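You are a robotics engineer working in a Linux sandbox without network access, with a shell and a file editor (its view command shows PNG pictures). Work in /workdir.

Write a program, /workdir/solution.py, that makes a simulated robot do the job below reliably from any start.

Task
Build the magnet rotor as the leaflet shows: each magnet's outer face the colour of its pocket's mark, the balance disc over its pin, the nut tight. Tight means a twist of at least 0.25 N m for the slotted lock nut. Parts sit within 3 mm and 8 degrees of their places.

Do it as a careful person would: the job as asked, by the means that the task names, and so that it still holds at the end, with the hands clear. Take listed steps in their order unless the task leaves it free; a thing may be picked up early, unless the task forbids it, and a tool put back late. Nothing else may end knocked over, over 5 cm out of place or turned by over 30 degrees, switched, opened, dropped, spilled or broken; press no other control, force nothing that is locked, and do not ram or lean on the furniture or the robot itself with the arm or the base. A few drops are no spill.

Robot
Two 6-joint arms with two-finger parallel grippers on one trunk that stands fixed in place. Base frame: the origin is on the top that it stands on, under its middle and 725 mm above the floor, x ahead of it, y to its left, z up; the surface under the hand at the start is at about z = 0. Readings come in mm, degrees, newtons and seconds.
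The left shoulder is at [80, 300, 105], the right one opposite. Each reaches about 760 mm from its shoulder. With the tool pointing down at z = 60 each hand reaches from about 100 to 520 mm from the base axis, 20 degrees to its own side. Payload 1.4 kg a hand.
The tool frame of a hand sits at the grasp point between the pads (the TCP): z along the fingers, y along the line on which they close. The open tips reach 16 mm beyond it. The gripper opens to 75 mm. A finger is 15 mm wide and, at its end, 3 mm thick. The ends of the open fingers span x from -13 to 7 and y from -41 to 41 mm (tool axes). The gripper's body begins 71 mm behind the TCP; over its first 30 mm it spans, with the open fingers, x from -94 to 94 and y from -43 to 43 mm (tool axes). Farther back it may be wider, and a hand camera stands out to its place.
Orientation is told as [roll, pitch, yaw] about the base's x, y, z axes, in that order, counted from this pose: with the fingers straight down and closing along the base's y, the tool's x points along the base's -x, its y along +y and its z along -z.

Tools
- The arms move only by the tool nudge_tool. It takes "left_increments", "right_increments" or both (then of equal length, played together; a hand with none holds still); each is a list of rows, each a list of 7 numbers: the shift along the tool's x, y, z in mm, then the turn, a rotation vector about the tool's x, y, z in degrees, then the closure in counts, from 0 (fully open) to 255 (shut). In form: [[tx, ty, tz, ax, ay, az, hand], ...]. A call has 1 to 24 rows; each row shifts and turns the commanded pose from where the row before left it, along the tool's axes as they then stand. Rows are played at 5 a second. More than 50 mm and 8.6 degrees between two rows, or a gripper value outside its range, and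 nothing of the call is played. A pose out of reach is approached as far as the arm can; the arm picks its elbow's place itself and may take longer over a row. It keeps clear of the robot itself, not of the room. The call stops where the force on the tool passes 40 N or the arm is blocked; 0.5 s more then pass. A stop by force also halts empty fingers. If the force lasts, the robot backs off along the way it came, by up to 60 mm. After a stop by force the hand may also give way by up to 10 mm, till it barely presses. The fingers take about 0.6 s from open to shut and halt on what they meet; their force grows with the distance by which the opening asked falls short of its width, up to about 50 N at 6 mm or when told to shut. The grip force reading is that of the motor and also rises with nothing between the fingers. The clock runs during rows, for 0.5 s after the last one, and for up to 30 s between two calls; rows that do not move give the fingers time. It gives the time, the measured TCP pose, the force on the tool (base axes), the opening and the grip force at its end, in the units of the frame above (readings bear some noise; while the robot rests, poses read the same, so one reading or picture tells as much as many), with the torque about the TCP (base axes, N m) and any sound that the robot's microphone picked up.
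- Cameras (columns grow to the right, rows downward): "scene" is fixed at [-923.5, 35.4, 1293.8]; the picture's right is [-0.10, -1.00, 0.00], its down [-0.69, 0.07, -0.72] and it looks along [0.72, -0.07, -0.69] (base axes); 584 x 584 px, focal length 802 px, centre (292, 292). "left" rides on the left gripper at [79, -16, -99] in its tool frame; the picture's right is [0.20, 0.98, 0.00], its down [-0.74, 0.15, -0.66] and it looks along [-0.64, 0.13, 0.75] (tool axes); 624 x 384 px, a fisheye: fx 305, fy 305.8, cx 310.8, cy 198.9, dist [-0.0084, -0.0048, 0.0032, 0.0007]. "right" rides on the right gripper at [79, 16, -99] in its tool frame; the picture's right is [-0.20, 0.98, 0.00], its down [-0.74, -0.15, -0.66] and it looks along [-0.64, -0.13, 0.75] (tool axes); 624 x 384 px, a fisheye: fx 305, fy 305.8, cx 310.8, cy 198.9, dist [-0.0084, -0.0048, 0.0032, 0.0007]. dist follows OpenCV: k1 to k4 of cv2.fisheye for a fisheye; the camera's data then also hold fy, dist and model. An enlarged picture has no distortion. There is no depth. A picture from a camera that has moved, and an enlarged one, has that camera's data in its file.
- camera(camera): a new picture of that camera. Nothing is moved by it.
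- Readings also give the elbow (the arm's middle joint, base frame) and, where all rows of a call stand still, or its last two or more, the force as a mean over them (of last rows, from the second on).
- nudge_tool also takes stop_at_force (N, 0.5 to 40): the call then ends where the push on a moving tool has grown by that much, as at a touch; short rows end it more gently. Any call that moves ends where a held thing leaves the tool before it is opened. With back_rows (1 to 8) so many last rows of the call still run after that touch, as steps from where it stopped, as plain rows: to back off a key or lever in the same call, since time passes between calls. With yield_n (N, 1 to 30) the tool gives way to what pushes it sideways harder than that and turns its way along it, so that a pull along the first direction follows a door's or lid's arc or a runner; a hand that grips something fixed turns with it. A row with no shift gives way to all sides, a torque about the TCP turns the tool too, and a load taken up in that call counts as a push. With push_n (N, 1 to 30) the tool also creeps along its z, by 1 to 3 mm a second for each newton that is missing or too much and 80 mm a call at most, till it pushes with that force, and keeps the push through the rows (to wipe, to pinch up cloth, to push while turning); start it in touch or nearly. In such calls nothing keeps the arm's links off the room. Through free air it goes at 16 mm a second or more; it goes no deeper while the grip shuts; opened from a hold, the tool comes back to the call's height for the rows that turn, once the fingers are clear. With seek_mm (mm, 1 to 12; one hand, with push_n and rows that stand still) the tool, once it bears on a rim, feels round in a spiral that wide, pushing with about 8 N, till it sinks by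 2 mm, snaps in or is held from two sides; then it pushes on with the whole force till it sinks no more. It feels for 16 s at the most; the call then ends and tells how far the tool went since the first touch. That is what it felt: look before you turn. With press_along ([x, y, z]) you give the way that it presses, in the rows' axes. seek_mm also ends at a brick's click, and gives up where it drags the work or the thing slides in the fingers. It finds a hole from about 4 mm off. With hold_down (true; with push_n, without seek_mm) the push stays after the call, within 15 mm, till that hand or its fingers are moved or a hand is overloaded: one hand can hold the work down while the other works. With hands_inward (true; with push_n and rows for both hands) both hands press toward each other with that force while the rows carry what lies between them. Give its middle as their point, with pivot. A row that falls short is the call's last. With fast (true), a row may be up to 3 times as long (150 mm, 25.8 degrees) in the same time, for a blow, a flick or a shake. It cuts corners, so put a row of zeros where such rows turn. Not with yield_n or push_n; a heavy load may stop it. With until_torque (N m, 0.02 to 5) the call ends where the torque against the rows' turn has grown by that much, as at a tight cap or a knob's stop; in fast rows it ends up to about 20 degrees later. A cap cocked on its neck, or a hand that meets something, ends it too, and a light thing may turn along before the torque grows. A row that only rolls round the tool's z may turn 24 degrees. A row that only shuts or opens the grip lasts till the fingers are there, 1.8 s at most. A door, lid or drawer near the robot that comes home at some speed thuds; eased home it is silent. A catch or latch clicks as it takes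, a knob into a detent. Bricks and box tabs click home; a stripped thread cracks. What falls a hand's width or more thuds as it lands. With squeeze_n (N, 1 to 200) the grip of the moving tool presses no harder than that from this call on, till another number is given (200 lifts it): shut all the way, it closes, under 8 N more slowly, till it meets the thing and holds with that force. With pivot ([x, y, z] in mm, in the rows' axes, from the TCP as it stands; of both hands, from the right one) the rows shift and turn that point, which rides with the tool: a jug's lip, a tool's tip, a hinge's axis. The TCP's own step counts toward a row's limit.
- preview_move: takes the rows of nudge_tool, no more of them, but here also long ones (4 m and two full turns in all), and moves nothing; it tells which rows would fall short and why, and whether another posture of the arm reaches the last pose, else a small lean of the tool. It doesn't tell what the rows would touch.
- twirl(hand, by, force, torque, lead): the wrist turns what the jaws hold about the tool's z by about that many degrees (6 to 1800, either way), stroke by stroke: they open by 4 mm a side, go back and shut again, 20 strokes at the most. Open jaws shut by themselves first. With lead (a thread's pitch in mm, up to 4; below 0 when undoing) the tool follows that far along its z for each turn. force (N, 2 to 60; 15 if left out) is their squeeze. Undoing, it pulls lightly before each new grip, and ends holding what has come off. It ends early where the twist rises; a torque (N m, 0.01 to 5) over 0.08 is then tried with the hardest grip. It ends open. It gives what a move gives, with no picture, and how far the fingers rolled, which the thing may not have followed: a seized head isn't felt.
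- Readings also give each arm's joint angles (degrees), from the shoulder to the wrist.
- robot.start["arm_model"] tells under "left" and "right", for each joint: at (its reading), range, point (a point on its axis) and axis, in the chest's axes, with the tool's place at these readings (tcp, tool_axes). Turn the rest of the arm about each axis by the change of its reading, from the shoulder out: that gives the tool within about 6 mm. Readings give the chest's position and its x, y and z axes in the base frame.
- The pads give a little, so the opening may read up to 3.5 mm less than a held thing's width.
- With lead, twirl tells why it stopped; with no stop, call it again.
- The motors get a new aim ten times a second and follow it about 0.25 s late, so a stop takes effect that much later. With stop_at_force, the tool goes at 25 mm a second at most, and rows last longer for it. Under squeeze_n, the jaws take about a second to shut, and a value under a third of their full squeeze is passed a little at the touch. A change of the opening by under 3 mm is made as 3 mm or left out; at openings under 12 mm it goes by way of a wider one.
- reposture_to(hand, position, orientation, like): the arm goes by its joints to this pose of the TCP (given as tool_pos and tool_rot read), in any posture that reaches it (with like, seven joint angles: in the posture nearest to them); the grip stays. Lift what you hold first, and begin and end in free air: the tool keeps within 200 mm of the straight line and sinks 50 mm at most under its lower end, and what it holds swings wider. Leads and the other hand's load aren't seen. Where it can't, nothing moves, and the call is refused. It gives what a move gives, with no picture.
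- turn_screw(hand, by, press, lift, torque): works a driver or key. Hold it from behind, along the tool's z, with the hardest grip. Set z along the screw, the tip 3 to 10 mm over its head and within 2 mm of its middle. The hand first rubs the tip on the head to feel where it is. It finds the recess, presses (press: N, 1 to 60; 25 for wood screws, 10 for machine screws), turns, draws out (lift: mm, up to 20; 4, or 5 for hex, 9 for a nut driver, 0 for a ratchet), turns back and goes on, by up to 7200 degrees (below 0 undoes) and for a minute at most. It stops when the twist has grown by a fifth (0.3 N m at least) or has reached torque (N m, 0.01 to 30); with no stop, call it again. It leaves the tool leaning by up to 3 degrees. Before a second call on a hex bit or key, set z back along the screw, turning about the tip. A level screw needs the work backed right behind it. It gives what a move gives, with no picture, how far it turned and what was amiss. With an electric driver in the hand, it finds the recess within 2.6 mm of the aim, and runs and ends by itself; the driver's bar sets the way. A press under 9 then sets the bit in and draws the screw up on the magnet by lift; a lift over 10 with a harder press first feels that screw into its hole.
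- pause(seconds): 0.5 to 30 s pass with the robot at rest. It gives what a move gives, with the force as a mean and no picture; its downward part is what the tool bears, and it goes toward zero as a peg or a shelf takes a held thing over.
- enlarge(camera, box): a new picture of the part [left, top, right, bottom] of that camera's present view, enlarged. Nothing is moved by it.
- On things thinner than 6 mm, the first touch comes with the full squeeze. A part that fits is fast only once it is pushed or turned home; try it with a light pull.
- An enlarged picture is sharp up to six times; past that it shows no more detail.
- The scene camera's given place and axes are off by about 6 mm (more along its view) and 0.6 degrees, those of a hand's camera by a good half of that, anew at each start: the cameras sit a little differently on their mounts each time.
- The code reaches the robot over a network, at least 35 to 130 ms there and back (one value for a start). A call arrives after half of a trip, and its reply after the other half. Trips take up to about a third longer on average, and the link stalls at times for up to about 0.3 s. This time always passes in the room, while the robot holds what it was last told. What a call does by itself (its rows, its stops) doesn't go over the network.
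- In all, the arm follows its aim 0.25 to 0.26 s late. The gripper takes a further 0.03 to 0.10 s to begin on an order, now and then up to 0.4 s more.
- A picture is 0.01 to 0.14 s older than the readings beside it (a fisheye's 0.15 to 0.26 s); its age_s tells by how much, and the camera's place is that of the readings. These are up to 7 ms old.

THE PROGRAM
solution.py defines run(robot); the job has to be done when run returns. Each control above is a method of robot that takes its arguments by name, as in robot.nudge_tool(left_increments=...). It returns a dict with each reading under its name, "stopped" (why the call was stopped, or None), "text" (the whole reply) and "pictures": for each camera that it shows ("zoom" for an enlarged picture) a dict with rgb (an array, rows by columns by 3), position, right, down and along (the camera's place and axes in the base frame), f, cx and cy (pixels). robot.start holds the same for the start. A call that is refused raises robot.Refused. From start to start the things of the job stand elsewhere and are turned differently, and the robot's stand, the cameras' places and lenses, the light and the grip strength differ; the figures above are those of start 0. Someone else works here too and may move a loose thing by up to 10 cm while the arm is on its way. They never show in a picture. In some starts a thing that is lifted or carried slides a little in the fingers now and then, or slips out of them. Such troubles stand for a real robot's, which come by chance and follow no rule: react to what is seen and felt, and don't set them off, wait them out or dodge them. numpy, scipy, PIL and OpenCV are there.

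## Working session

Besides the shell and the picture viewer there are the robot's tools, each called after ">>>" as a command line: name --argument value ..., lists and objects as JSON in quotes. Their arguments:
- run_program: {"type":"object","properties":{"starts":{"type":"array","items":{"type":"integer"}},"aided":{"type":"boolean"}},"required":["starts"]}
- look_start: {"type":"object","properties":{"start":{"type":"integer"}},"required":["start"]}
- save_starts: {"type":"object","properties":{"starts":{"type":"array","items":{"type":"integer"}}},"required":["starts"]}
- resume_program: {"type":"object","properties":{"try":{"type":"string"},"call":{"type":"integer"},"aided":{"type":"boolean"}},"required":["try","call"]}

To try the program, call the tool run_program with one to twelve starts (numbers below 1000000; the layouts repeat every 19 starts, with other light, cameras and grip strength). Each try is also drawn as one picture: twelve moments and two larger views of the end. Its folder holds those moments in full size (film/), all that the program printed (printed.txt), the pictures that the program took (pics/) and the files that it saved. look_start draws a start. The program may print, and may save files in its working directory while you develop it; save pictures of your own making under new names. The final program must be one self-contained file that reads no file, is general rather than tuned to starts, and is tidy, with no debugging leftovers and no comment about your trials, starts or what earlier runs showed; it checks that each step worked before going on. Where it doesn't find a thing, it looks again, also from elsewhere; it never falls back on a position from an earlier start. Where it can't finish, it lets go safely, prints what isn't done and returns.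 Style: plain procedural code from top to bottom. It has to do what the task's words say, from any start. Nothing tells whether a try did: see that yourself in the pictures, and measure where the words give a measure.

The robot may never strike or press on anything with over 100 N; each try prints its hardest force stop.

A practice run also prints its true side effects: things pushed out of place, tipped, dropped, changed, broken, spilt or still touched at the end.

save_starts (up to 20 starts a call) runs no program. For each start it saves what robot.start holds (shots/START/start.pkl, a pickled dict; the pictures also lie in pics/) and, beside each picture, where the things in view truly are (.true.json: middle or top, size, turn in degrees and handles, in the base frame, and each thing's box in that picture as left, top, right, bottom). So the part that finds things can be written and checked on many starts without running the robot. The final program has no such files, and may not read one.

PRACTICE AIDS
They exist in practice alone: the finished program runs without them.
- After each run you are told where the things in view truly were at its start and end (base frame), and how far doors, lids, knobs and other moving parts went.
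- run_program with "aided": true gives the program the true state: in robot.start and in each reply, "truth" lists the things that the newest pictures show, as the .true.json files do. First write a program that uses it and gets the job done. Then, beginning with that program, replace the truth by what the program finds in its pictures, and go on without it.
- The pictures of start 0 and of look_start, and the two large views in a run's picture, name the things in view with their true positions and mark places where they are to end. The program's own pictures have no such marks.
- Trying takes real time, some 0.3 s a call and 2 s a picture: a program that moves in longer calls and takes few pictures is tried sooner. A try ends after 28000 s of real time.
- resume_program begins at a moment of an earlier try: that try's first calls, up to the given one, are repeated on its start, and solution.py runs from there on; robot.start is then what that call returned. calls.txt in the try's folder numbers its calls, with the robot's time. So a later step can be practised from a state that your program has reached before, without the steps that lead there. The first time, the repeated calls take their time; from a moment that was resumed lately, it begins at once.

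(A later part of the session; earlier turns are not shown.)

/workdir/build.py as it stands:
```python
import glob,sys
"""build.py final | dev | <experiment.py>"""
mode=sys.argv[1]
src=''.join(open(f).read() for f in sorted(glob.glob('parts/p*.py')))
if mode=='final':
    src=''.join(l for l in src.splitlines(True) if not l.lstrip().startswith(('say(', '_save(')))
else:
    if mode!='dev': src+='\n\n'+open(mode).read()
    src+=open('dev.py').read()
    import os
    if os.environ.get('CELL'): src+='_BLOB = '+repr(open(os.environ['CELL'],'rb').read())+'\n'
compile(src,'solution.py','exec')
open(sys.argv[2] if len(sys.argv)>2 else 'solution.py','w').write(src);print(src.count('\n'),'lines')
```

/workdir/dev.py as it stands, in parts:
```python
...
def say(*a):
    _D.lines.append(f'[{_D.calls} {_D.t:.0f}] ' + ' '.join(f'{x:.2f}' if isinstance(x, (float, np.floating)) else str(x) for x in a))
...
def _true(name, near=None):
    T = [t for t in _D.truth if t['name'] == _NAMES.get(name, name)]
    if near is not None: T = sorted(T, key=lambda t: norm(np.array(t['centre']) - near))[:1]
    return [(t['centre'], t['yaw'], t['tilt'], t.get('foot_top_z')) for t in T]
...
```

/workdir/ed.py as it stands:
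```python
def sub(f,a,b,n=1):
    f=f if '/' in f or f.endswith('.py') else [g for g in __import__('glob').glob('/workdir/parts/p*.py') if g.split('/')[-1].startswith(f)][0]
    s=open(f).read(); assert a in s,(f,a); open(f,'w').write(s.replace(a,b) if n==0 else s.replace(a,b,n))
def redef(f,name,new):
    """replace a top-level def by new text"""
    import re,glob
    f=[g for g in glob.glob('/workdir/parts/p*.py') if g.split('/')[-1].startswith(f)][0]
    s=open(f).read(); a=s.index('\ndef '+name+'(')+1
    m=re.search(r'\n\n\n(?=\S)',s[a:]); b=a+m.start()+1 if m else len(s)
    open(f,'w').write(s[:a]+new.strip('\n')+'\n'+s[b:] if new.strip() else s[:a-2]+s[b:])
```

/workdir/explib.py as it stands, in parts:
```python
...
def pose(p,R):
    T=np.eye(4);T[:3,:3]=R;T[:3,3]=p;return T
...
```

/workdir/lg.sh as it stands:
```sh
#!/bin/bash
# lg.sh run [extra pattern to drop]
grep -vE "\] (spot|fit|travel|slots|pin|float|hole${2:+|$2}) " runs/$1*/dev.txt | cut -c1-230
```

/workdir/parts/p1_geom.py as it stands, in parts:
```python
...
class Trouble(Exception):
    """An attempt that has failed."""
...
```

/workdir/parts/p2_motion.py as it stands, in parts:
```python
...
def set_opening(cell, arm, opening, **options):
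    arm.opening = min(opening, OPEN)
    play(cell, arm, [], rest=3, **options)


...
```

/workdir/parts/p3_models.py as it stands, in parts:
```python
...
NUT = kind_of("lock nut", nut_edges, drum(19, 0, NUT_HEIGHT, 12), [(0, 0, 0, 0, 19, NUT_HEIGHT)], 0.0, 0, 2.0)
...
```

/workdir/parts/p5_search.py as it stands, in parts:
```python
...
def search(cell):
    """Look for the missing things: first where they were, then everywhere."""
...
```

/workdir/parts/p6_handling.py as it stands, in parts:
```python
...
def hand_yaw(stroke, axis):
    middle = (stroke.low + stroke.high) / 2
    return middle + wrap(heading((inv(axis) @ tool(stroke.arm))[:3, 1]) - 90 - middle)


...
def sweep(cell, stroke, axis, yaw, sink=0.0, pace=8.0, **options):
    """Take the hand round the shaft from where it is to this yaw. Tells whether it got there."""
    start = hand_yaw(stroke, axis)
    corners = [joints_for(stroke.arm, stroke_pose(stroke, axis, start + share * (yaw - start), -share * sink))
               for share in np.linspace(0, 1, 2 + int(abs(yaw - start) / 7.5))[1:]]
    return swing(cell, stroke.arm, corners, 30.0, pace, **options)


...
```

```bash
cd /workdir; ./lg.sh 020 identify | sed -n '/pairs/,$p' | cut -c1-200 | head -150
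```

```text
[45 94] pairs [(0, 2, 41), (1, 0, 48), (2, 5, 45), (3, 4, 48), (4, 7, 48), (5, 6, 45), (6, 3, 48), (7, 1, 46)]
[45 94] fetch 29.50 28.00 28.00
[45 94] pick magnet right [ 482.4 -278.6    4.5] lean 10 width 26.00
[56 112] grip [ 0.6 -0.8 -1.9  0.1  0.4  0. ] width 25.30
[59 118] line up [ 2.7 -0.  26.4  0.1 -0.5 -0.2] [-0.   0.  -0.3  0.  -0.4  0. ] [([365.0, -130.0, 151.0], 45.0, 1, [128.0, 173.0])]
[63 124] line up [ 0.1 -0.1 -0.3 -0.1  0.3  0.1] [-0.3  0.  -0.3  0.  -0.1 -0. ] [([364.0, -131.0, 124.0], 45.0, 1, [102.0, 147.0])]
[64 127] enter 0 [0. 0. 0.] [ -0.9  -0.2 -13.2  -0.1   0.4   0.1]
[65 127]   seen [ -1.1  -0.  -13.1  -0.1   0.6   0.3] [([363.0, -132.0, 108.0], 46.0, 1, [86.0, 130.0])]
[66 129] deep 0 [-0.5  0.1 -1.3 -0.   0.2 -0.1]
[70 133] pockets [None, 0.0, 0.0, 0.0, 0.0, 0.0, 0.0, 0.0]
[70 133] released [([364.0, -131.0, 76.0], 45.0, 0, [54.0, 99.0])]
[70 133] SETBACK the magnet does not show in its pocket
[75 144] pockets [1.0, 0.0, 0.0, 0.0, 0.0, 0.0, None, 0.0]
[75 144] pairs [(0, 2, 41), (1, 5, 45), (2, 4, 48), (3, 7, 48), (4, 6, 46), (5, 3, 48), (6, 1, 46)]
[75 144] fetch 31.00 28.00 28.00
[75 144] pick magnet right [ 452.6 -249.6    4.5] lean 10 width 26.00
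[81 160] grip [ 0.1  0.4 -0.6 -0.2  0.   0.2] width 25.10
[85 169] line up [-0.1 -1.2 27.2 -0.1  0.7 -0.4] [ 0.2  0.  -0.1  0.   0.2 -0. ] [([301.0, -193.0, 152.0], -135.0, 1, [130.0, 174.0])]
[93 178] line up [-0.2 -1.3 -1.  -0.2 -0.3 -0.1] [ 0.3  0.  -0.2  0.   0.2 -0. ] [([301.0, -192.0, 124.0], -135.0, 0, [102.0, 146.0])]
[98 183] line up [-0.2  0.   0.7  0.   0.2  0. ] [ 0.3  0.  -0.2  0.   0.2 -0. ] [([302.0, -193.0, 126.0], -135.0, 0, [103.0, 148.0])]
[99 186] enter 0 [0. 0. 0.] [  0.5   0.1 -10.5  -0.2  -0.1   0.2]
[100 186]   seen [  0.5   0.2 -10.6  -0.2  -0.4   0.1] [([302.0, -194.0, 111.0], -135.0, 0, [89.0, 133.0])]
[101 188] deep 4 [ 0.2 -0.1  0.3 -0.3 -0.3 -0.6]
[105 193] pockets [None, None, 0.0, 0.0, 1.0, 0.0, None, 0.0]
[105 193] released [([302.0, -194.0, 76.0], -134.0, 0, [54.0, 99.0])]
[105 193] pairs [(0, 2, 41), (1, 5, 45), (2, 7, 48), (3, 6, 46), (4, 3, 48), (5, 1, 46)]
[105 193] fetch 31.00 26.90 26.90
[105 193] pick magnet right [248.4 -15.2   4.5] lean -10 width 26.00
[112 206] grip [ 0.2 -0.3  1.5 -0.1 -0.1 -0. ] width 25.30
[116 214] line up [-0.   0.3 28.4  0.2  0.   0.2] [ 0.1  0.1  0.   0.   0.3 -0. ] [([363.0, -193.0, 153.0], -45.0, 1, [131.0, 176.0])]
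[119 218] line up [ 1.  -0.3  0.1  0.1 -0.2 -0.1] [ 0.1  0.1  0.   0.   0.2 -0. ] [([364.0, -194.0, 125.0], -46.0, 1, [102.0, 147.0])]
[124 223] line up [ 0.6 -0.3  0.  -0.2 -0.3 -0.2] [ 0.2  0.1  0.   0.   0.2 -0. ] [([363.0, -194.0, 125.0], -46.0, 0, [102.0, 147.0])]
[125 226] enter 0 [0. 0. 0.] [-1.4 -0.1 -0.4  1.1 -0.4  0.3]
[126 226]   seen [-1.8  0.2  0.5  1.2 -0.3  0.4] [([362.0, -192.0, 122.0], -45.0, 2, [99.0, 144.0])]
[128 229] line up [-4.3 -0.   0.4  1.1 -0.1  0.5] [ 0.1  0.1  0.   0.   0.2 -0. ] [([360.0, -191.0, 125.0], -45.0, 1, [102.0, 148.0])]
[136 237] line up [-0.1  1.9  1.2  0.2 -0.2  0.2] [ 0.1  0.1  0.   0.   0.2 -0. ] [([365.0, -193.0, 126.0], -45.0, 1, [103.0, 148.0])]
[141 242] line up [-0.5  0.4  0.5  0.2  0.2  0.1] [ 0.1  0.1  0.   0.   0.2 -0. ] [([364.0, -194.0, 125.0], -45.0, 1, [103.0, 148.0])]
[142 245] enter 1 [ 1.1 -0.1  0. ] [ 0.9 -0.4 -9.7  0.1  0.1  0. ]
[143 245]   seen [ 1.  -0.6 -9.5  0.1 -0.   0.1] [([363.0, -194.0, 112.0], -45.0, 0, [89.0, 134.0])]
[144 247] deep 6 [-0.6  0.1  0.9 -0.2  0.1 -0.1]
[148 252] pockets [None, 0.0, None, None, 1.0, 0.0, 1.0, None]
[148 252] released [([363.0, -194.0, 76.0], -45.0, 0, [54.0, 99.0])]
[148 252] pairs [(0, 2, 41), (1, 5, 45), (2, 7, 48), (3, 3, 48), (4, 1, 46)]
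[148 252] fetch 28.00 22.00 21.47
[148 252] pick magnet right [ 533.3 -247.6    4.5] lean 30 width 8.00
[153 263] grip [-0.3 -0.1 -1.5  0.  -0.   0.4] width 7.40
[157 272] line up [ 2.1  1.7 26.4  0.4 -0.4  0.2] [ 0.1  0.2 -0.2 -0.  -0.1  0. ] [([300.0, -131.0, 151.0], 135.0, 1, [128.0, 173.0])]
[161 277] line up [ 0.6  0.1 -0.3  0.1  0.   0.1] [ 0.1  0.2 -0.2 -0.  -0.1  0. ] [([302.0, -131.0, 124.0], 135.0, 0, [102.0, 146.0])]
[162 279] enter 0 [0. 0. 0.] [ 0.9 -0.3 -0.9 -1.4  0.   0.1]
[163 279]   seen [ 1.  -0.3 -0.3 -1.6  0.1  0.2] [([301.0, -131.0, 120.0], 135.0, 1, [98.0, 143.0])]
[165 282] line up [ 1.4 -0.7  1.6 -1.6  0.1  0.4] [ 0.1  0.2 -0.3  0.  -0.1  0. ] [([301.0, -130.0, 126.0], 135.0, 1, [103.0, 149.0])]
[172 289] line up [ 0.8  1.  -1.6  0.3 -0.3 -0.1] [ 0.1  0.3 -0.3  0.  -0.1  0. ] [([301.0, -132.0, 123.0], 135.0, 1, [100.0, 145.0])]
[179 296] line up [-0.4 -0.8  0.7 -0.1  0.2  0.1] [ 0.1  0.2 -0.2  0.  -0.1  0. ] [([303.0, -131.0, 125.0], 135.0, 0, [103.0, 147.0])]
[186 304] line up [-0.8 -0.8  1.4 -0.3  0.2 -0.2] [ 0.1  0.2 -0.2  0.  -0.1  0. ] [([303.0, -131.0, 126.0], 135.0, 0, [103.0, 148.0])]
[189 309] enter 1 [-0.6  0.2  0. ] [  0.    0.8 -13.4   0.2  -0.3   0.1]
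[190 309]   seen [  0.1   0.7 -13.5   0.3  -0.3   0.2] [([302.0, -131.0, 107.0], 135.0, 1, [85.0, 130.0])]
[191 311] deep 2 [-0.1  1.   0.6  0.  -0.1 -0. ]
[195 315] pockets [0.82, 0.0, 1.0, 0.0, 1.0, 0.0, 1.0, 0.0]
[195 315] released [([301.0, -132.0, 76.0], 134.0, 0, [54.0, 99.0])]
[195 315] pairs [(0, 5, 45), (1, 7, 48), (2, 3, 48), (3, 1, 46)]
[195 315] fetch 31.00 28.00 28.00
[195 315] pick magnet right [302.7   6.2   4.5] lean 10 width 26.00
[200 326] grip [-0.7 -0.  -0.1 -0.1  0.2  0.1] width 25.30
[204 335] line up [-1.1  0.6 32.2 -0.4  1.1 -0.4] [ 0.6  0.1 -0.2  0.  -0.1 -0. ] [([376.0, -163.0, 158.0], 179.0, 1, [136.0, 181.0])]
[213 346] line up [-0.3  2.4 -0.4  0.3 -0.1 -0.2] [ 0.7  0.  -0.2  0.  -0.1 -0. ] [([376.0, -165.0, 126.0], 179.0, 0, [103.0, 148.0])]
[217 350] line up [-0.5 -0.   0.4 -0.1  0.1  0. ] [ 0.7  0.  -0.2  0.  -0.2 -0. ] [([376.0, -163.0, 126.0], 180.0, 0, [104.0, 149.0])]
[218 353] enter 0 [0. 0. 0.] [ -0.4  -0.7 -13.4   0.1  -0.2   0.2]
[219 353] slid? 0.55 [ 0.5  0.   0.2 -0.   0.   0. ] 0.50 [  4.4  -0.   -3.8  -0.  -14.9   0. ]
[219 353]   seen [ -0.7  -0.2 -13.5  -0.   -0.    0.2] [([376.0, -162.0, 109.0], 180.0, 0, [87.0, 131.0])]
[220 355] deep 7 [-0.2 -0.6 -1.4 -0.  -0.1  0.1]
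[224 360] pockets [1.0, 0.0, 1.0, 0.0, 1.0, 0.0, 1.0, None]
[224 360] released [([376.0, -162.0, 76.0], -180.0, 0, [54.0, 99.0])]
[224 360] SETBACK the magnet does not show in its pocket
[229 370] pockets [1.0, 0.0, 1.0, 0.0, 1.0, 0.0, None, 1.0]
[229 370] pairs [(0, 5, 45), (1, 3, 48), (2, 1, 46)]
[229 370] fetch 31.00 28.00 28.00
[229 370] pick magnet right [282.5  51.3   4.5] lean 10 width 26.00
[237 388] grip [-0.6  0.4 -0.2  0.  -0.4  0.1] width 25.10
[240 396] slid? 0.27 [ 0.1  0.  -0.  -0.   0.1 -0. ] 0.93 [ 2.3  0.  -0.1 -0.  -0.2  0. ]
[240 396] line up [-2.1 -1.4 27.8  0.2 -1.1 -0.4] [-0.  0.  0. -0. -0. -0.] [([287.0, -164.0, 152.0], -1.0, 0, [130.0, 175.0])]
[245 403] line up [ 0.2 -0.7 -0.6 -0.   0.5 -0.1] [-0.1  0.  -0.   0.   0.1  0. ] [([290.0, -163.0, 124.0], 0.0, 1, [101.0, 146.0])]
[252 410] line up [-0.3 -0.3  0.3  0.2  0.3 -0.2] [-0.1  0.  -0.   0.   0.1 -0. ] [([289.0, -163.0, 125.0], 0.0, 1, [102.0, 147.0])]
[253 413] enter 0 [0. 0. 0.] [ -0.5  -0.4 -13.8   0.   -0.   -0. ]
[254 413]   seen [ -0.4  -0.2 -13.7   0.1  -0.1  -0.1] [([289.0, -163.0, 107.0], 0.0, 0, [85.0, 129.0])]
[255 415] deep 3 [-0.7 -0.4  0.1 -0.1  0.  -0.1]
[259 420] pockets [None, 0.0, 1.0, 1.0, 1.0, None, 1.0, None]
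[259 420] released [([288.0, -163.0, 76.0], 0.0, 0, [54.0, 99.0])]
[259 420] pairs [(0, 5, 45), (1, 1, 46)]
[259 420] fetch 31.00 26.50 26.50
[259 420] pick magnet right [225.   24.4   4.5] lean 15 width 26.00
[267 434] grip [-0.1  0.3  0.6 -0.1  0.2 -0.1] width 25.30
[271 441] line up [-1.9 -0.7 28.3  0.4  0.4  0.6] [-0.3  0.  -0.1  0.   0.5 -0. ] [([332.0, -116.0, 153.0], -90.0, 1, [130.0, 175.0])]
[279 451] line up [ 0.7  0.1 -0.9 -0.1 -0.4 -0.2] [ 0.  -0.  -0.1 -0.   0.2 -0. ] [([333.0, -118.0, 124.0], -90.0, 0, [101.0, 146.0])]
[280 453] enter 0 [0. 0. 0.] [  0.7  -0.1 -12.5  -0.1  -0.3   0.1]
[281 453]   seen [  0.7   0.  -12.9  -0.2  -0.5   0.1] [([333.0, -118.0, 108.0], -90.0, 0, [86.0, 131.0])]
[282 456] deep 1 [ 0.8 -0.2 -0.4 -0.2 -0.2  0.3]
[286 460] pockets [1.0, None, 1.0, 1.0, 1.0, 0.0, 1.0, 1.0]
[286 460] released [([332.0, -118.0, 76.0], -90.0, 0, [54.0, 99.0])]
[286 460] SETBACK the magnet does not show in its pocket
[291 471] pockets [1.0, 1.0, 1.0, 1.0, 1.0, 0.0, None, 1.0]
[291 471] pairs [(0, 5, 45)]
[291 471] fetch 29.68 25.00 25.00
[291 471] pick magnet right [ 505.5 -210.2    4.5] lean -20 width 26.00
[298 489] grip [ 0.3  0.7  0.3 -0.5  0.1  0.2] width 25.30
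[303 502] line up [-0.2 -0.7 28.3 -1.1  0.5 -0.8] [-0.   0.   0.   0.   0.5  0. ] [([333.0, -207.0, 152.0], 89.0, 1, [130.0, 175.0])]
[309 508] line up [-0.4 -0.4 -0.4 -0.1 -0.1 -0.4] [-0.   0.   0.   0.   0.4 -0. ] [([333.0, -207.0, 124.0], 90.0, 0, [101.0, 146.0])]
[310 511] enter 0 [0. 0. 0.] [ -0.3  -0.7 -12.9   0.2  -0.1  -0.1]
[311 511]   seen [  0.1  -0.5 -12.6   0.2  -0.6  -0.2] [([333.0, -207.0, 108.0], 90.0, 1, [86.0, 130.0])]
[312 514] deep 5 [ 0.5 -0.6 -1.1  0.1 -0.3 -0.3]
[316 519] pockets [1.0, 1.0, 1.0, 1.0, 1.0, 1.0, 1.0, 1.0]
[316 519] released [([333.0, -207.0, 76.0], 90.0, 0, [54.0, 99.0])]
[316 519] fetch 31.00 26.50 26.50
[316 519] pick balance disc right [114.1 114.8   0. ] lean 15 width 42.00
[326 538] grip [0.4 0.1 0.9 0.  0.1 0.1] width 41.40
[330 547] line up [-3.   0.5 20.3 -0.6 -0.5  0.1] [ 0.  -0.   0.2  0.  -0.1 -0. ] [([330.0, -165.0, 184.0], -45.0, 1, [174.0, 193.0])]
[332 549] line up [ 0.2  0.2 -0.1  0.1  0.   0.5] [-0.  -0.   0.2  0.  -0.1 -0. ] [([333.0, -162.0, 163.0], -44.0, 0, [154.0, 173.0])]
[333 552] enter 0 [0. 0. 0.] [ -0.4  -1.9 -12.8  -0.6   0.5  -0. ]
[334 552]   seen [ -0.3  -2.  -13.3  -0.5   0.4   0. ] [([334.0, -164.0, 147.0], -45.0, 1, [137.0, 157.0])]
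[335 552] line up [-0.3 -2.  24.7 -0.5  0.4  0. ] [ 0.  -0.   0.2  0.  -0.1 -0. ] [([334.0, -164.0, 147.0], -45.0, 1, [137.0, 157.0])]
[337 555] line up [ 0.3 -0.  -0.3  0.3  0.4 -0. ] [ 0.  -0.   0.2  0.  -0.1 -0. ] [([333.0, -162.0, 122.0], -45.0, 1, [112.0, 132.0])]
[338 558] lower 0 [-0.1 -0.7 -0.1  0.1  0.2 -0.2] [([333.0, -163.0, 108.0], -45.0, 0, [99.0, 118.0])]
[342 563] on shaft balance disc 0.86 [-0.2 -0.3 -0.3  0.2 -0.4 -0.2] [([332.0, -163.0, 108.0], -45.0, 0, [99.0, 117.0])]
[342 563] fetch 26.50 28.00 25.29
[342 563] pick lock nut right [ 531.1 -505.1    0. ] lean -15 width 38.00
[348 575] grip [ 0.6  0.4  0.5  0.  -0.1  0. ] width 36.80
[353 587] line up [-0.6  4.3 17.5 -0.2  1.5 -0.6] [-0.2  1.1 -0.1  0.1  0.  -0. ] [([332.0, -167.0, 178.0], -92.0, 2, [171.0, 185.0])]
[358 593] line up [ 0.5 -1.  -1.2  0.5  0.1  0.3] [-0.2  1.  -0.1  0.2  0.  -0. ] [([332.0, -162.0, 159.0], -92.0, 1, [152.0, 166.0])]
[359 595] enter 0 [0. 0. 0.] [  0.7   1.  -12.8  -0.    0.1  -0.1]
[360 595]   seen [  0.5   1.  -12.8  -0.3   0.1  -0. ] [([331.0, -164.0, 144.0], -92.0, 2, [137.0, 151.0])]
[361 599] nut down [  0.6   0.5  23.9  -0.5  -0.5 120. ] [([332.0, -163.0, 130.0], -92.0, 0, [123.0, 136.0])]
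[364 603] stroke right 10 265 415
[367 612] on shaft lock nut 0.76 [  0.    0.1  23.7  -0.4  -1.2 120. ] [([332.0, -163.0, 130.0], -92.0, 0, [123.0, 136.0])]
[369 616] grip [-0.3 -1.  -0.1  0.2 -0.1 -0.3] width 36.80
[371 629] swept False 149.55 0.01 [-0.2  0.2  0.1]
[374 636] on shaft lock nut 0.90 [  0.1   0.1  23.2  -0.6  -1.3 120. ] [([332.0, -163.0, 129.0], 119.0, 0, [122.0, 135.0])]
[377 640] grip [-0.2 -0.1  0.7 -0.2 -0.1 -0. ] width 36.80
[379 650] swept False 149.30 0.02 [-0.3  0.3  0.1]
[383 658] on shaft lock nut 0.87 [ -0.    0.1  22.6  -0.3  -1.4 120. ] [([332.0, -163.0, 128.0], -30.0, 0, [122.0, 135.0])]
[387 664] grip [ 0.8 -0.2 -0.2  0.1  0.1  0.1] width 36.80
[389 674] swept False 149.32 0.07 [ 0.1 -0.2  0.1]
[393 681] on shaft lock nut 0.89 [ -0.1   0.   22.   -0.3  -1.3 120. ] [([332.0, -163.0, 128.0], -179.0, 0, [121.0, 134.0])]
[401 691] grip [ 0.9 -0.3  0.7  0.1 -0.  -0.4] width 36.80
[403 702] swept False 149.33 -0.04 [-0.2  0.2  0.1]
[407 710] on shaft lock nut 0.91 [  0.1   0.1  21.2  -0.4  -1.3 120. ] [([332.0, -163.0, 127.0], 32.0, 0, [121.0, 134.0])]
[411 715] grip [ 0.9  0.6 -0.6  0.  -0.2 -0.4] width 36.80
[413 725] swept False 149.36 -0.07 [0.  0.1 0.1]
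[416 732] on shaft lock nut 0.92 [ -0.    0.1  20.7  -0.   -0.6 120. ] [([332.0, -163.0, 126.0], -118.0, 0, [120.0, 133.0])]
[422 740] grip [ 0.2 -0.6 -0.5  0.  -0.1 -0.5] width 36.80
[424 750] swept False 148.89 0.01 [-0.1 -0.1  0.1]
[427 757] on shaft lock nut 0.85 [ -0.    0.1  20.1  -0.3  -1.4 120. ] [([332.0, -163.0, 126.0], 93.0, 0, [119.0, 132.0])]
```

View /workdir/runs/020_start0/film.png

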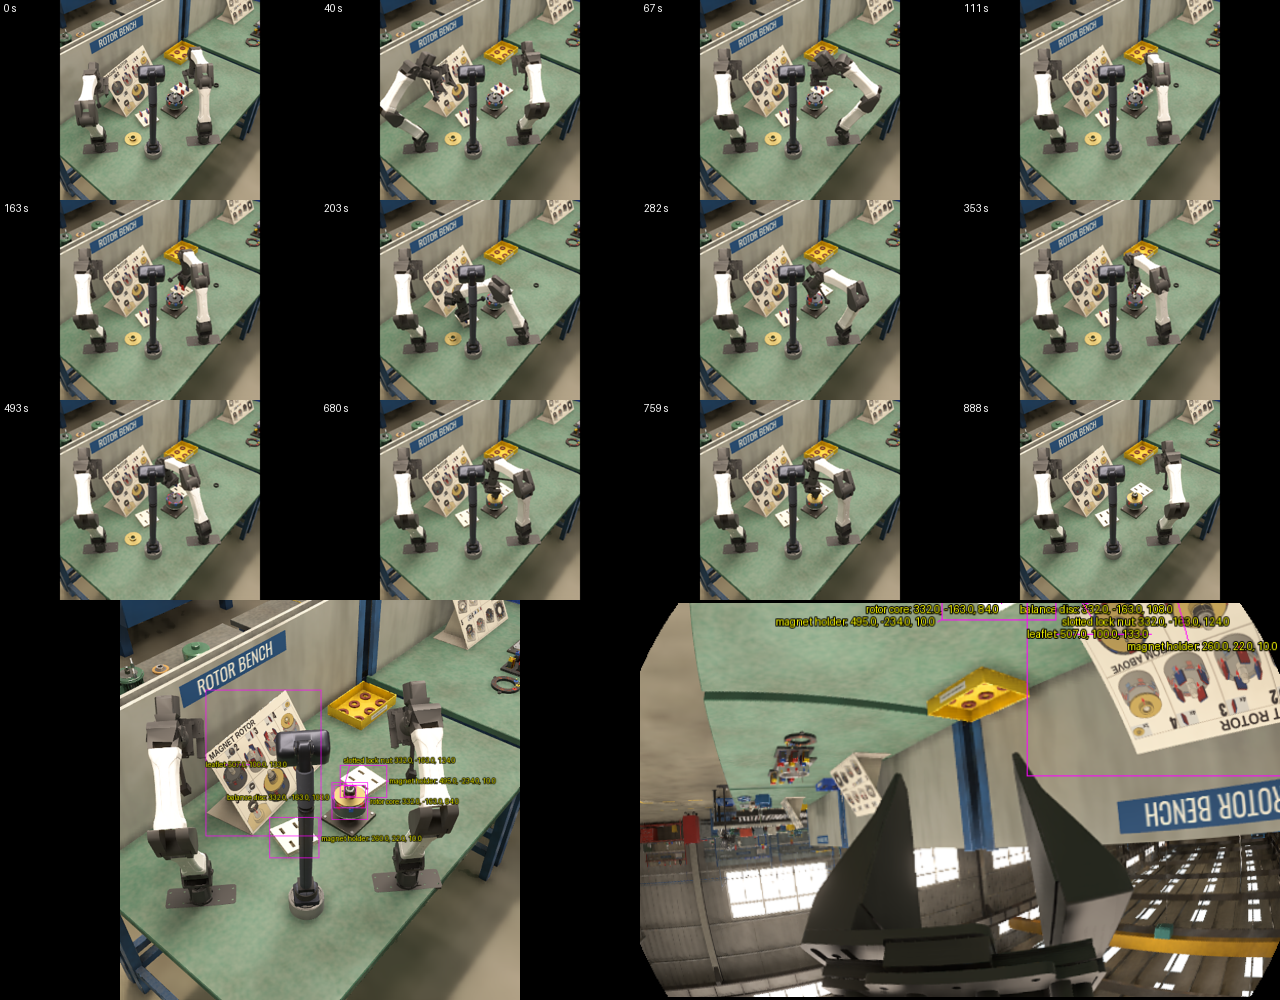

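```bash
cd /workdir; ./lg.sh 020 identify | tail -22 | cut -c1-200
```

```text
[427 757] on shaft lock nut 0.85 [ -0.    0.1  20.1  -0.3  -1.4 120. ] [([332.0, -163.0, 126.0], 93.0, 0, [119.0, 132.0])]
[432 764] grip [ 0.8 -0.4 -0.4  0.1 -0.   0.2] width 36.80
[433 765] !! nudge_tool stopped in row 3 (right hand): the torque grew by the amount asked; the commanded pose is now the measured one ['stopped in row 3 (right hand): the torque grew by the amount as
[433 765] swept True 2.58 0.05 [-0.1  0.3 -0.1]
[436 768] on shaft lock nut 0.88 [ -0.    0.1  20.1  -0.5  -1.3 120. ] [([332.0, -163.0, 126.0], 91.0, 0, [119.0, 132.0])]
[439 773] grip [-0.7 -0.4  0.1 -0.2 -0.1 -0.3] width 36.80
[441 786] swept False 149.22 0.04 [-0.3  0.4  0.1]
[444 793] on shaft lock nut 0.73 [  0.    0.1  19.4  -0.7  -1.1 120. ] [([332.0, -163.0, 125.0], -58.0, 0, [119.0, 132.0])]
[450 800] grip [ 0.5  0.2  1.4 -0.2 -0.2  0.3] width 36.60
[452 813] swept False 149.20 0.02 [ 0.4 -0.2  0.1]
[455 820] on shaft lock nut 0.82 [ -0.    0.1  18.9  -0.5  -0.8 120. ] [([332.0, -163.0, 125.0], 153.0, 0, [118.0, 131.0])]
[460 827] grip [ 0.3 -0.2  0.6 -0.   0.1 -0.3] width 36.80
[462 838] swept False 149.09 0.02 [-0.   0.1  0.1]
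[465 845] on shaft lock nut 0.86 [ -0.1   0.   18.2  -0.4  -1.1 120. ] [([332.0, -163.0, 124.0], 3.0, 0, [117.0, 130.0])]
[469 850] grip [ 0.4  1.1  0.6 -0.3  0.1 -0.1] width 36.80
[471 860] !! nudge_tool stopped in row 8 (right hand): the torque grew by the amount asked; the commanded pose is now the measured one ['stopped in row 8 (right hand): the torque grew by the amount as
[471 860] swept True 107.51 0.05 [ 0.2 -0.1 -0.1]
[472 864] pulled 21.06 [-0.1  0.   0.7] [([332.0, -163.0, 124.0], -109.0, 0, [117.0, 130.0])]
[475 871] on shaft lock nut 0.83 [ -0.1  -0.   17.9  -0.4  -0.6 120. ] [([332.0, -163.0, 124.0], -109.0, 0, [117.0, 130.0])]
[478 875] grip [-0.5  0.4  0.8 -0.1 -0.1 -0.2] width 36.80
[479 877] !! nudge_tool stopped in row 4 (right hand): the torque grew by the amount asked; the commanded pose is now the measured one ['stopped in row 4 (right hand): the torque grew by the amount as
[479 877] swept True 4.03 0.07 [-0.1  0.  -0.2]
```

```bash
cd /workdir; cat > tmp/edit3.py <<'E'
import sys; sys.path.insert(0,'/workdir')
from ed import sub, redef
sub('p7','''    say('released', _true('magnet', magnet.pose[:3, 3]))
    if index not in cell.filled:
        raise Trouble("the magnet does not show in its pocket")
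    cell.missing.remove(magnet)
''','''    say('released', _true('magnet', magnet.pose[:3, 3]))
    search(cell)
    if index not in cell.filled:
        raise Trouble("the magnet is not in its pocket")
''')
sub('p7','''    """Run the nut down stroke by stroke, pull it tight, and try once more that it no longer turns."""''',
'''    """Run the nut down stroke by stroke until it has withstood a firm pull twice in a row."""''')
sub('p7','''    pulled_tight = False
    for _ in range(20):''','''    firm_pulls = 0
    for _ in range(24):''')
sub('p7','''        tight = pulled_tight and stopped and stroke.high - yaw < 35
        say('swept', stopped, stroke.high - yaw, loose, arm.moment)
        if stopped and down and not tight and yaw - 20 > stroke.low:
            sweep(cell, stroke, axis, yaw - 25, pace=2.5, rest=2)
            pulled_tight = arm.moment[2] - loose > 0.35
            say('pulled', yaw - hand_yaw(stroke, axis), arm.moment, _true(NUT.name))
        set_opening(cell, arm, width + 14)
        if tight:
''','''        say('swept', stopped, stroke.high - yaw, loose, arm.moment * 10)
        pulling = stopped and down and yaw - 20 > stroke.low
        if pulling:
            sweep(cell, stroke, axis, yaw - 22, pace=2.5, rest=2)
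            say('pulled', yaw - hand_yaw(stroke, axis), arm.moment * 10, _true(NUT.name))
        firm_pulls = firm_pulls + 1 if pulling and arm.moment[2] - loose > 0.35 else 0
        set_opening(cell, arm, width + 14)
        if firm_pulls == 2:
''')
E
python tmp/edit3.py && python build.py dev
```

```text
1850 lines
```

>>> run_program --starts '[1,3,14,10]' --aided true

```text
start 1: the program ran to its end; ended at 1044 s after 605 calls; force stops 0; side effects: none; picture: runs/021_start1/film.png
truly, at the start (base frame, mm): rotor magnet middle [156.0, -82.0, 27.0], turned -56.0 degrees; rotor magnet middle [183.0, -122.0, 27.0], turned -56.0 degrees; rotor magnet middle [236.0, -86.0, 27.0], turned -56.0 degrees; rotor magnet middle [456.0, -286.0, 27.0], turned 140.0 degrees; rotor magnet middle [497.0, -236.0, 27.0], turned -40.0 degrees; rotor magnet middle [493.0, -316.0, 27.0], turned -40.0 degrees; rotor magnet middle [534.0, -267.0, 27.0], turned 140.0 degrees; balance disc middle [171.0, 77.0, 9.0], turned 135.0 degrees; magnet holder middle [495.0, -276.0, 10.0], turned -40.0 degrees; rotor core middle [332.0, -163.0, 84.0], turned -45.0 degrees; magnet holder middle [196.0, -84.0, 10.0], turned -56.0 degrees; leaflet middle [517.0, 0.0, 133.0], turned -51.0 degrees
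truly, at the end (base frame, mm): rotor magnet middle [376.0, -165.0, 76.0], turned 176.0 degrees; rotor magnet middle [303.0, -130.0, 76.0], turned 132.0 degrees; rotor magnet middle [330.0, -207.0, 76.0], turned 87.0 degrees; rotor magnet middle [300.0, -192.0, 76.0], turned -138.0 degrees; rotor magnet middle [365.0, -133.0, 76.0], turned 43.0 degrees; rotor magnet middle [288.0, -161.0, 76.0], turned -2.0 degrees; rotor magnet middle [335.0, -118.0, 76.0], turned -93.0 degrees; balance disc middle [332.0, -163.0, 108.0], turned -49.0 degrees; slotted lock nut middle [332.0, -163.0, 124.0], turned 35.0 degrees; rotor core middle [332.0, -163.0, 84.0], turned -48.0 degrees; magnet holder middle [197.0, -85.0, 10.0], turned -56.0 degrees; magnet holder middle [495.0, -277.0, 10.0], turned -40.0 degrees
Setback: the magnet lies otherwise than thought.
Setback: the magnet lies otherwise than thought.
Setback: the magnet is not in its slot.
The rotor is built.

start 3: the program ran to its end; ended at 1243 s after 825 calls; force stops 0; side effects: none; picture: runs/021_start3/film.png
truly, at the start (base frame, mm): rotor magnet middle [524.0, 146.0, 27.0], turned -158.0 degrees; rotor magnet middle [548.0, 87.0, 27.0], turned 22.0 degrees; rotor magnet middle [479.0, 129.0, 27.0], turned -158.0 degrees; rotor magnet middle [503.0, 69.0, 27.0], turned -158.0 degrees; rotor magnet middle [174.0, 30.0, 27.0], turned -4.0 degrees; rotor magnet middle [169.0, -34.0, 27.0], turned 176.0 degrees; rotor magnet middle [126.0, 33.0, 27.0], turned 176.0 degrees; rotor magnet middle [122.0, -31.0, 27.0], turned -4.0 degrees; balance disc middle [694.0, -142.0, 9.0], turned 165.0 degrees; slotted lock nut middle [155.0, -166.0, 7.0], turned -18.0 degrees; leaflet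 middle [436.0, -365.0, 133.0], turned -174.0 degrees; rotor core middle [350.0, -20.0, 84.0], turned 180.0 degrees; magnet holder middle [513.0, 108.0, 10.0], turned -158.0 degrees; magnet holder middle [148.0, -1.0, 10.0], turned 176.0 degrees
truly, at the end (base frame, mm): rotor magnet middle [381.0, -51.0, 76.0], turned 135.0 degrees; rotor magnet middle [319.0, 11.0, 76.0], turned -45.0 degrees; rotor magnet middle [394.0, -20.0, 76.0], turned 0.0 degrees; rotor magnet middle [306.0, -20.0, 76.0], turned 179.0 degrees; rotor magnet middle [350.0, -64.0, 76.0], turned -90.0 degrees; rotor magnet middle [319.0, -51.0, 76.0], turned 45.0 degrees; rotor magnet middle [350.0, 24.0, 76.0], turned 90.0 degrees; rotor magnet middle [381.0, 11.0, 76.0], turned -135.0 degrees; balance disc middle [694.0, -142.0, 9.0], turned 165.0 degrees; slotted lock nut middle [155.0, -166.0, 7.0], turned -18.0 degrees; leaflet middle [436.0, -365.0, 133.0], turned -174.0 degrees; rotor core middle [350.0, -20.0, 84.0], turned -180.0 degrees
Setback: the pin does not show.
Setback: the magnet is not in its pocket.
Setback: the magnet lies otherwise than thought.
Setback: the magnet is not where it was.
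Setback: the magnet sits badly in the fingers.
Setback: the magnet is not in its pocket.
Setback: the magnet sits badly in the fingers.
Setback: the magnet sits badly in the fingers.
Setback: the magnet does not go in.
Setback: the magnet sits badly in the fingers.
Setback: the magnet is not where it was.
Setback: no arm can handle the magnet where it is.
Setback: the magnet is not in its pocket.
Setback: no arm can handle the magnet where it is.
Setback: no arm can handle the magnet where it is.
Setback: no arm can handle the magnet where it is.
Setback: no arm can handle the magnet where it is.
Setback: no arm can handle the magnet where it is.
Setback: no arm can handle the magnet where it is.
Not done: blue-out magnet 4, the balance disc, the lock nut.

start 14: the program ran to its end; ended at 1162 s after 688 calls; force stops 0; side effects: none; picture: runs/021_start14/film.png
truly, at the start (base frame, mm): rotor magnet middle [351.0, 408.0, 27.0], turned -133.0 degrees; rotor magnet middle [398.0, 365.0, 27.0], turned 47.0 degrees; rotor magnet middle [318.0, 373.0, 27.0], turned -133.0 degrees; rotor magnet middle [365.0, 330.0, 27.0], turned -133.0 degrees; rotor magnet middle [228.0, 38.0, 27.0], turned 39.0 degrees; rotor magnet middle [268.0, -12.0, 27.0], turned -141.0 degrees; rotor magnet middle [191.0, 8.0, 27.0], turned -141.0 degrees; rotor magnet middle [231.0, -42.0, 27.0], turned 39.0 degrees; balance disc middle [543.0, 480.0, 9.0], turned 62.0 degrees; slotted lock nut middle [79.0, -121.0, 7.0], turned 120.0 degrees; magnet holder middle [358.0, 369.0, 10.0], turned -133.0 degrees; rotor core middle [332.0, 163.0, 84.0], turned -135.0 degrees; oil seal middle [224.0, -371.0, 8.0], turned -21.0 degrees; oil seal middle [280.0, -427.0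, 8.0], turned 62.0 degrees; magnet holder middle [229.0, -2.0, 10.0], turned -141.0 degrees; leaflet middle [586.0, 12.0, 133.0], turned -116.0 degrees
truly, at the end (base frame, mm): rotor magnet middle [330.0, 119.0, 76.0], turned 87.0 degrees; rotor magnet middle [362.0, 131.0, 76.0], turned -48.0 degrees; rotor magnet middle [376.0, 161.0, 76.0], turned 177.0 degrees; rotor magnet middle [303.0, 195.0, 76.0], turned 132.0 degrees; rotor magnet middle [335.0, 207.0, 76.0], turned -93.0 degrees; rotor magnet middle [299.0, 133.0, 76.0], turned -138.0 degrees; rotor magnet middle [288.0, 165.0, 76.0], turned -4.0 degrees; rotor magnet middle [365.0, 193.0, 76.0], turned 41.0 degrees; balance disc middle [332.0, 163.0, 108.0], turned -138.0 degrees; slotted lock nut middle [332.0, 163.0, 124.0], turned 178.0 degrees; rotor core middle [332.0, 163.0, 84.0], turned -138.0 degrees; oil seal middle [224.0, -371.0, 8.0], turned -21.0 degrees; oil seal middle [280.0, -427.0, 8.0], turned 62.0 degrees; magnet holder middle [358.0, 369.0, 10.0], turned -133.0 degrees; oil seal middle [170.0, -425.0, 8.0], turned 145.0 degrees; rotor bench stock tray middle [198.0, -453.0, 23.0], turned -135.0 degrees
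Setback: the magnet slipped out of the fingers.
Setback: the magnet sits badly in the fingers.
Setback: the core is out of sight.
Setback: the core is out of sight.
The rotor is built.

start 10: the program ran to its end; ended at 1380 s after 723 calls; force stops 0; side effects: none; picture: runs/021_start10/film.png
truly, at the start (base frame, mm): rotor magnet middle [255.0, -8.0, 27.0], turned -41.0 degrees; rotor magnet middle [297.0, 41.0, 27.0], turned 139.0 degrees; rotor magnet middle [291.0, -39.0, 27.0], turned -41.0 degrees; rotor magnet middle [333.0, 9.0, 27.0], turned -41.0 degrees; rotor magnet middle [482.0, -219.0, 27.0], turned 109.0 degrees; rotor magnet middle [542.0, -198.0, 27.0], turned -71.0 degrees; rotor magnet middle [498.0, -264.0, 27.0], turned -71.0 degrees; rotor magnet middle [558.0, -243.0, 27.0], turned 109.0 degrees; balance disc middle [44.0, 138.0, 9.0], turned -29.0 degrees; slotted lock nut middle [250.0, -291.0, 7.0], turned -13.0 degrees; rotor core middle [332.0, -163.0, 84.0], turned -45.0 degrees; magnet holder middle [520.0, -231.0, 10.0], turned -71.0 degrees; magnet holder middle [294.0, 1.0, 10.0], turned -41.0 degrees; leaflet middle [519.0, 61.0, 133.0], turned -49.0 degrees
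truly, at the end (base frame, mm): rotor magnet middle [300.0, -192.0, 76.0], turned -139.0 degrees; rotor magnet middle [362.0, -195.0, 76.0], turned -48.0 degrees; rotor magnet middle [331.0, -206.0, 76.0], turned 86.0 degrees; balance disc middle [332.0, -162.0, 108.0], turned -48.0 degrees; slotted lock nut middle [333.0, -162.0, 123.0], turned -116.0 degrees; rotor core middle [333.0, -162.0, 84.0], turned -48.0 degrees; magnet holder middle [520.0, -231.0, 10.0], turned -71.0 degrees; leaflet middle [519.0, 61.0, 133.0], turned -49.0 degrees
Setback: the magnet slipped out of the fingers.
Setback: the fingers did not close on the balance disc.
Setback: the fingers did not close on the balance disc.
Setback: the left arm finds no clear way.
Setback: the lock nut slipped out of the fingers.
Setback: the nut does not come tight.
The rotor is built.
```

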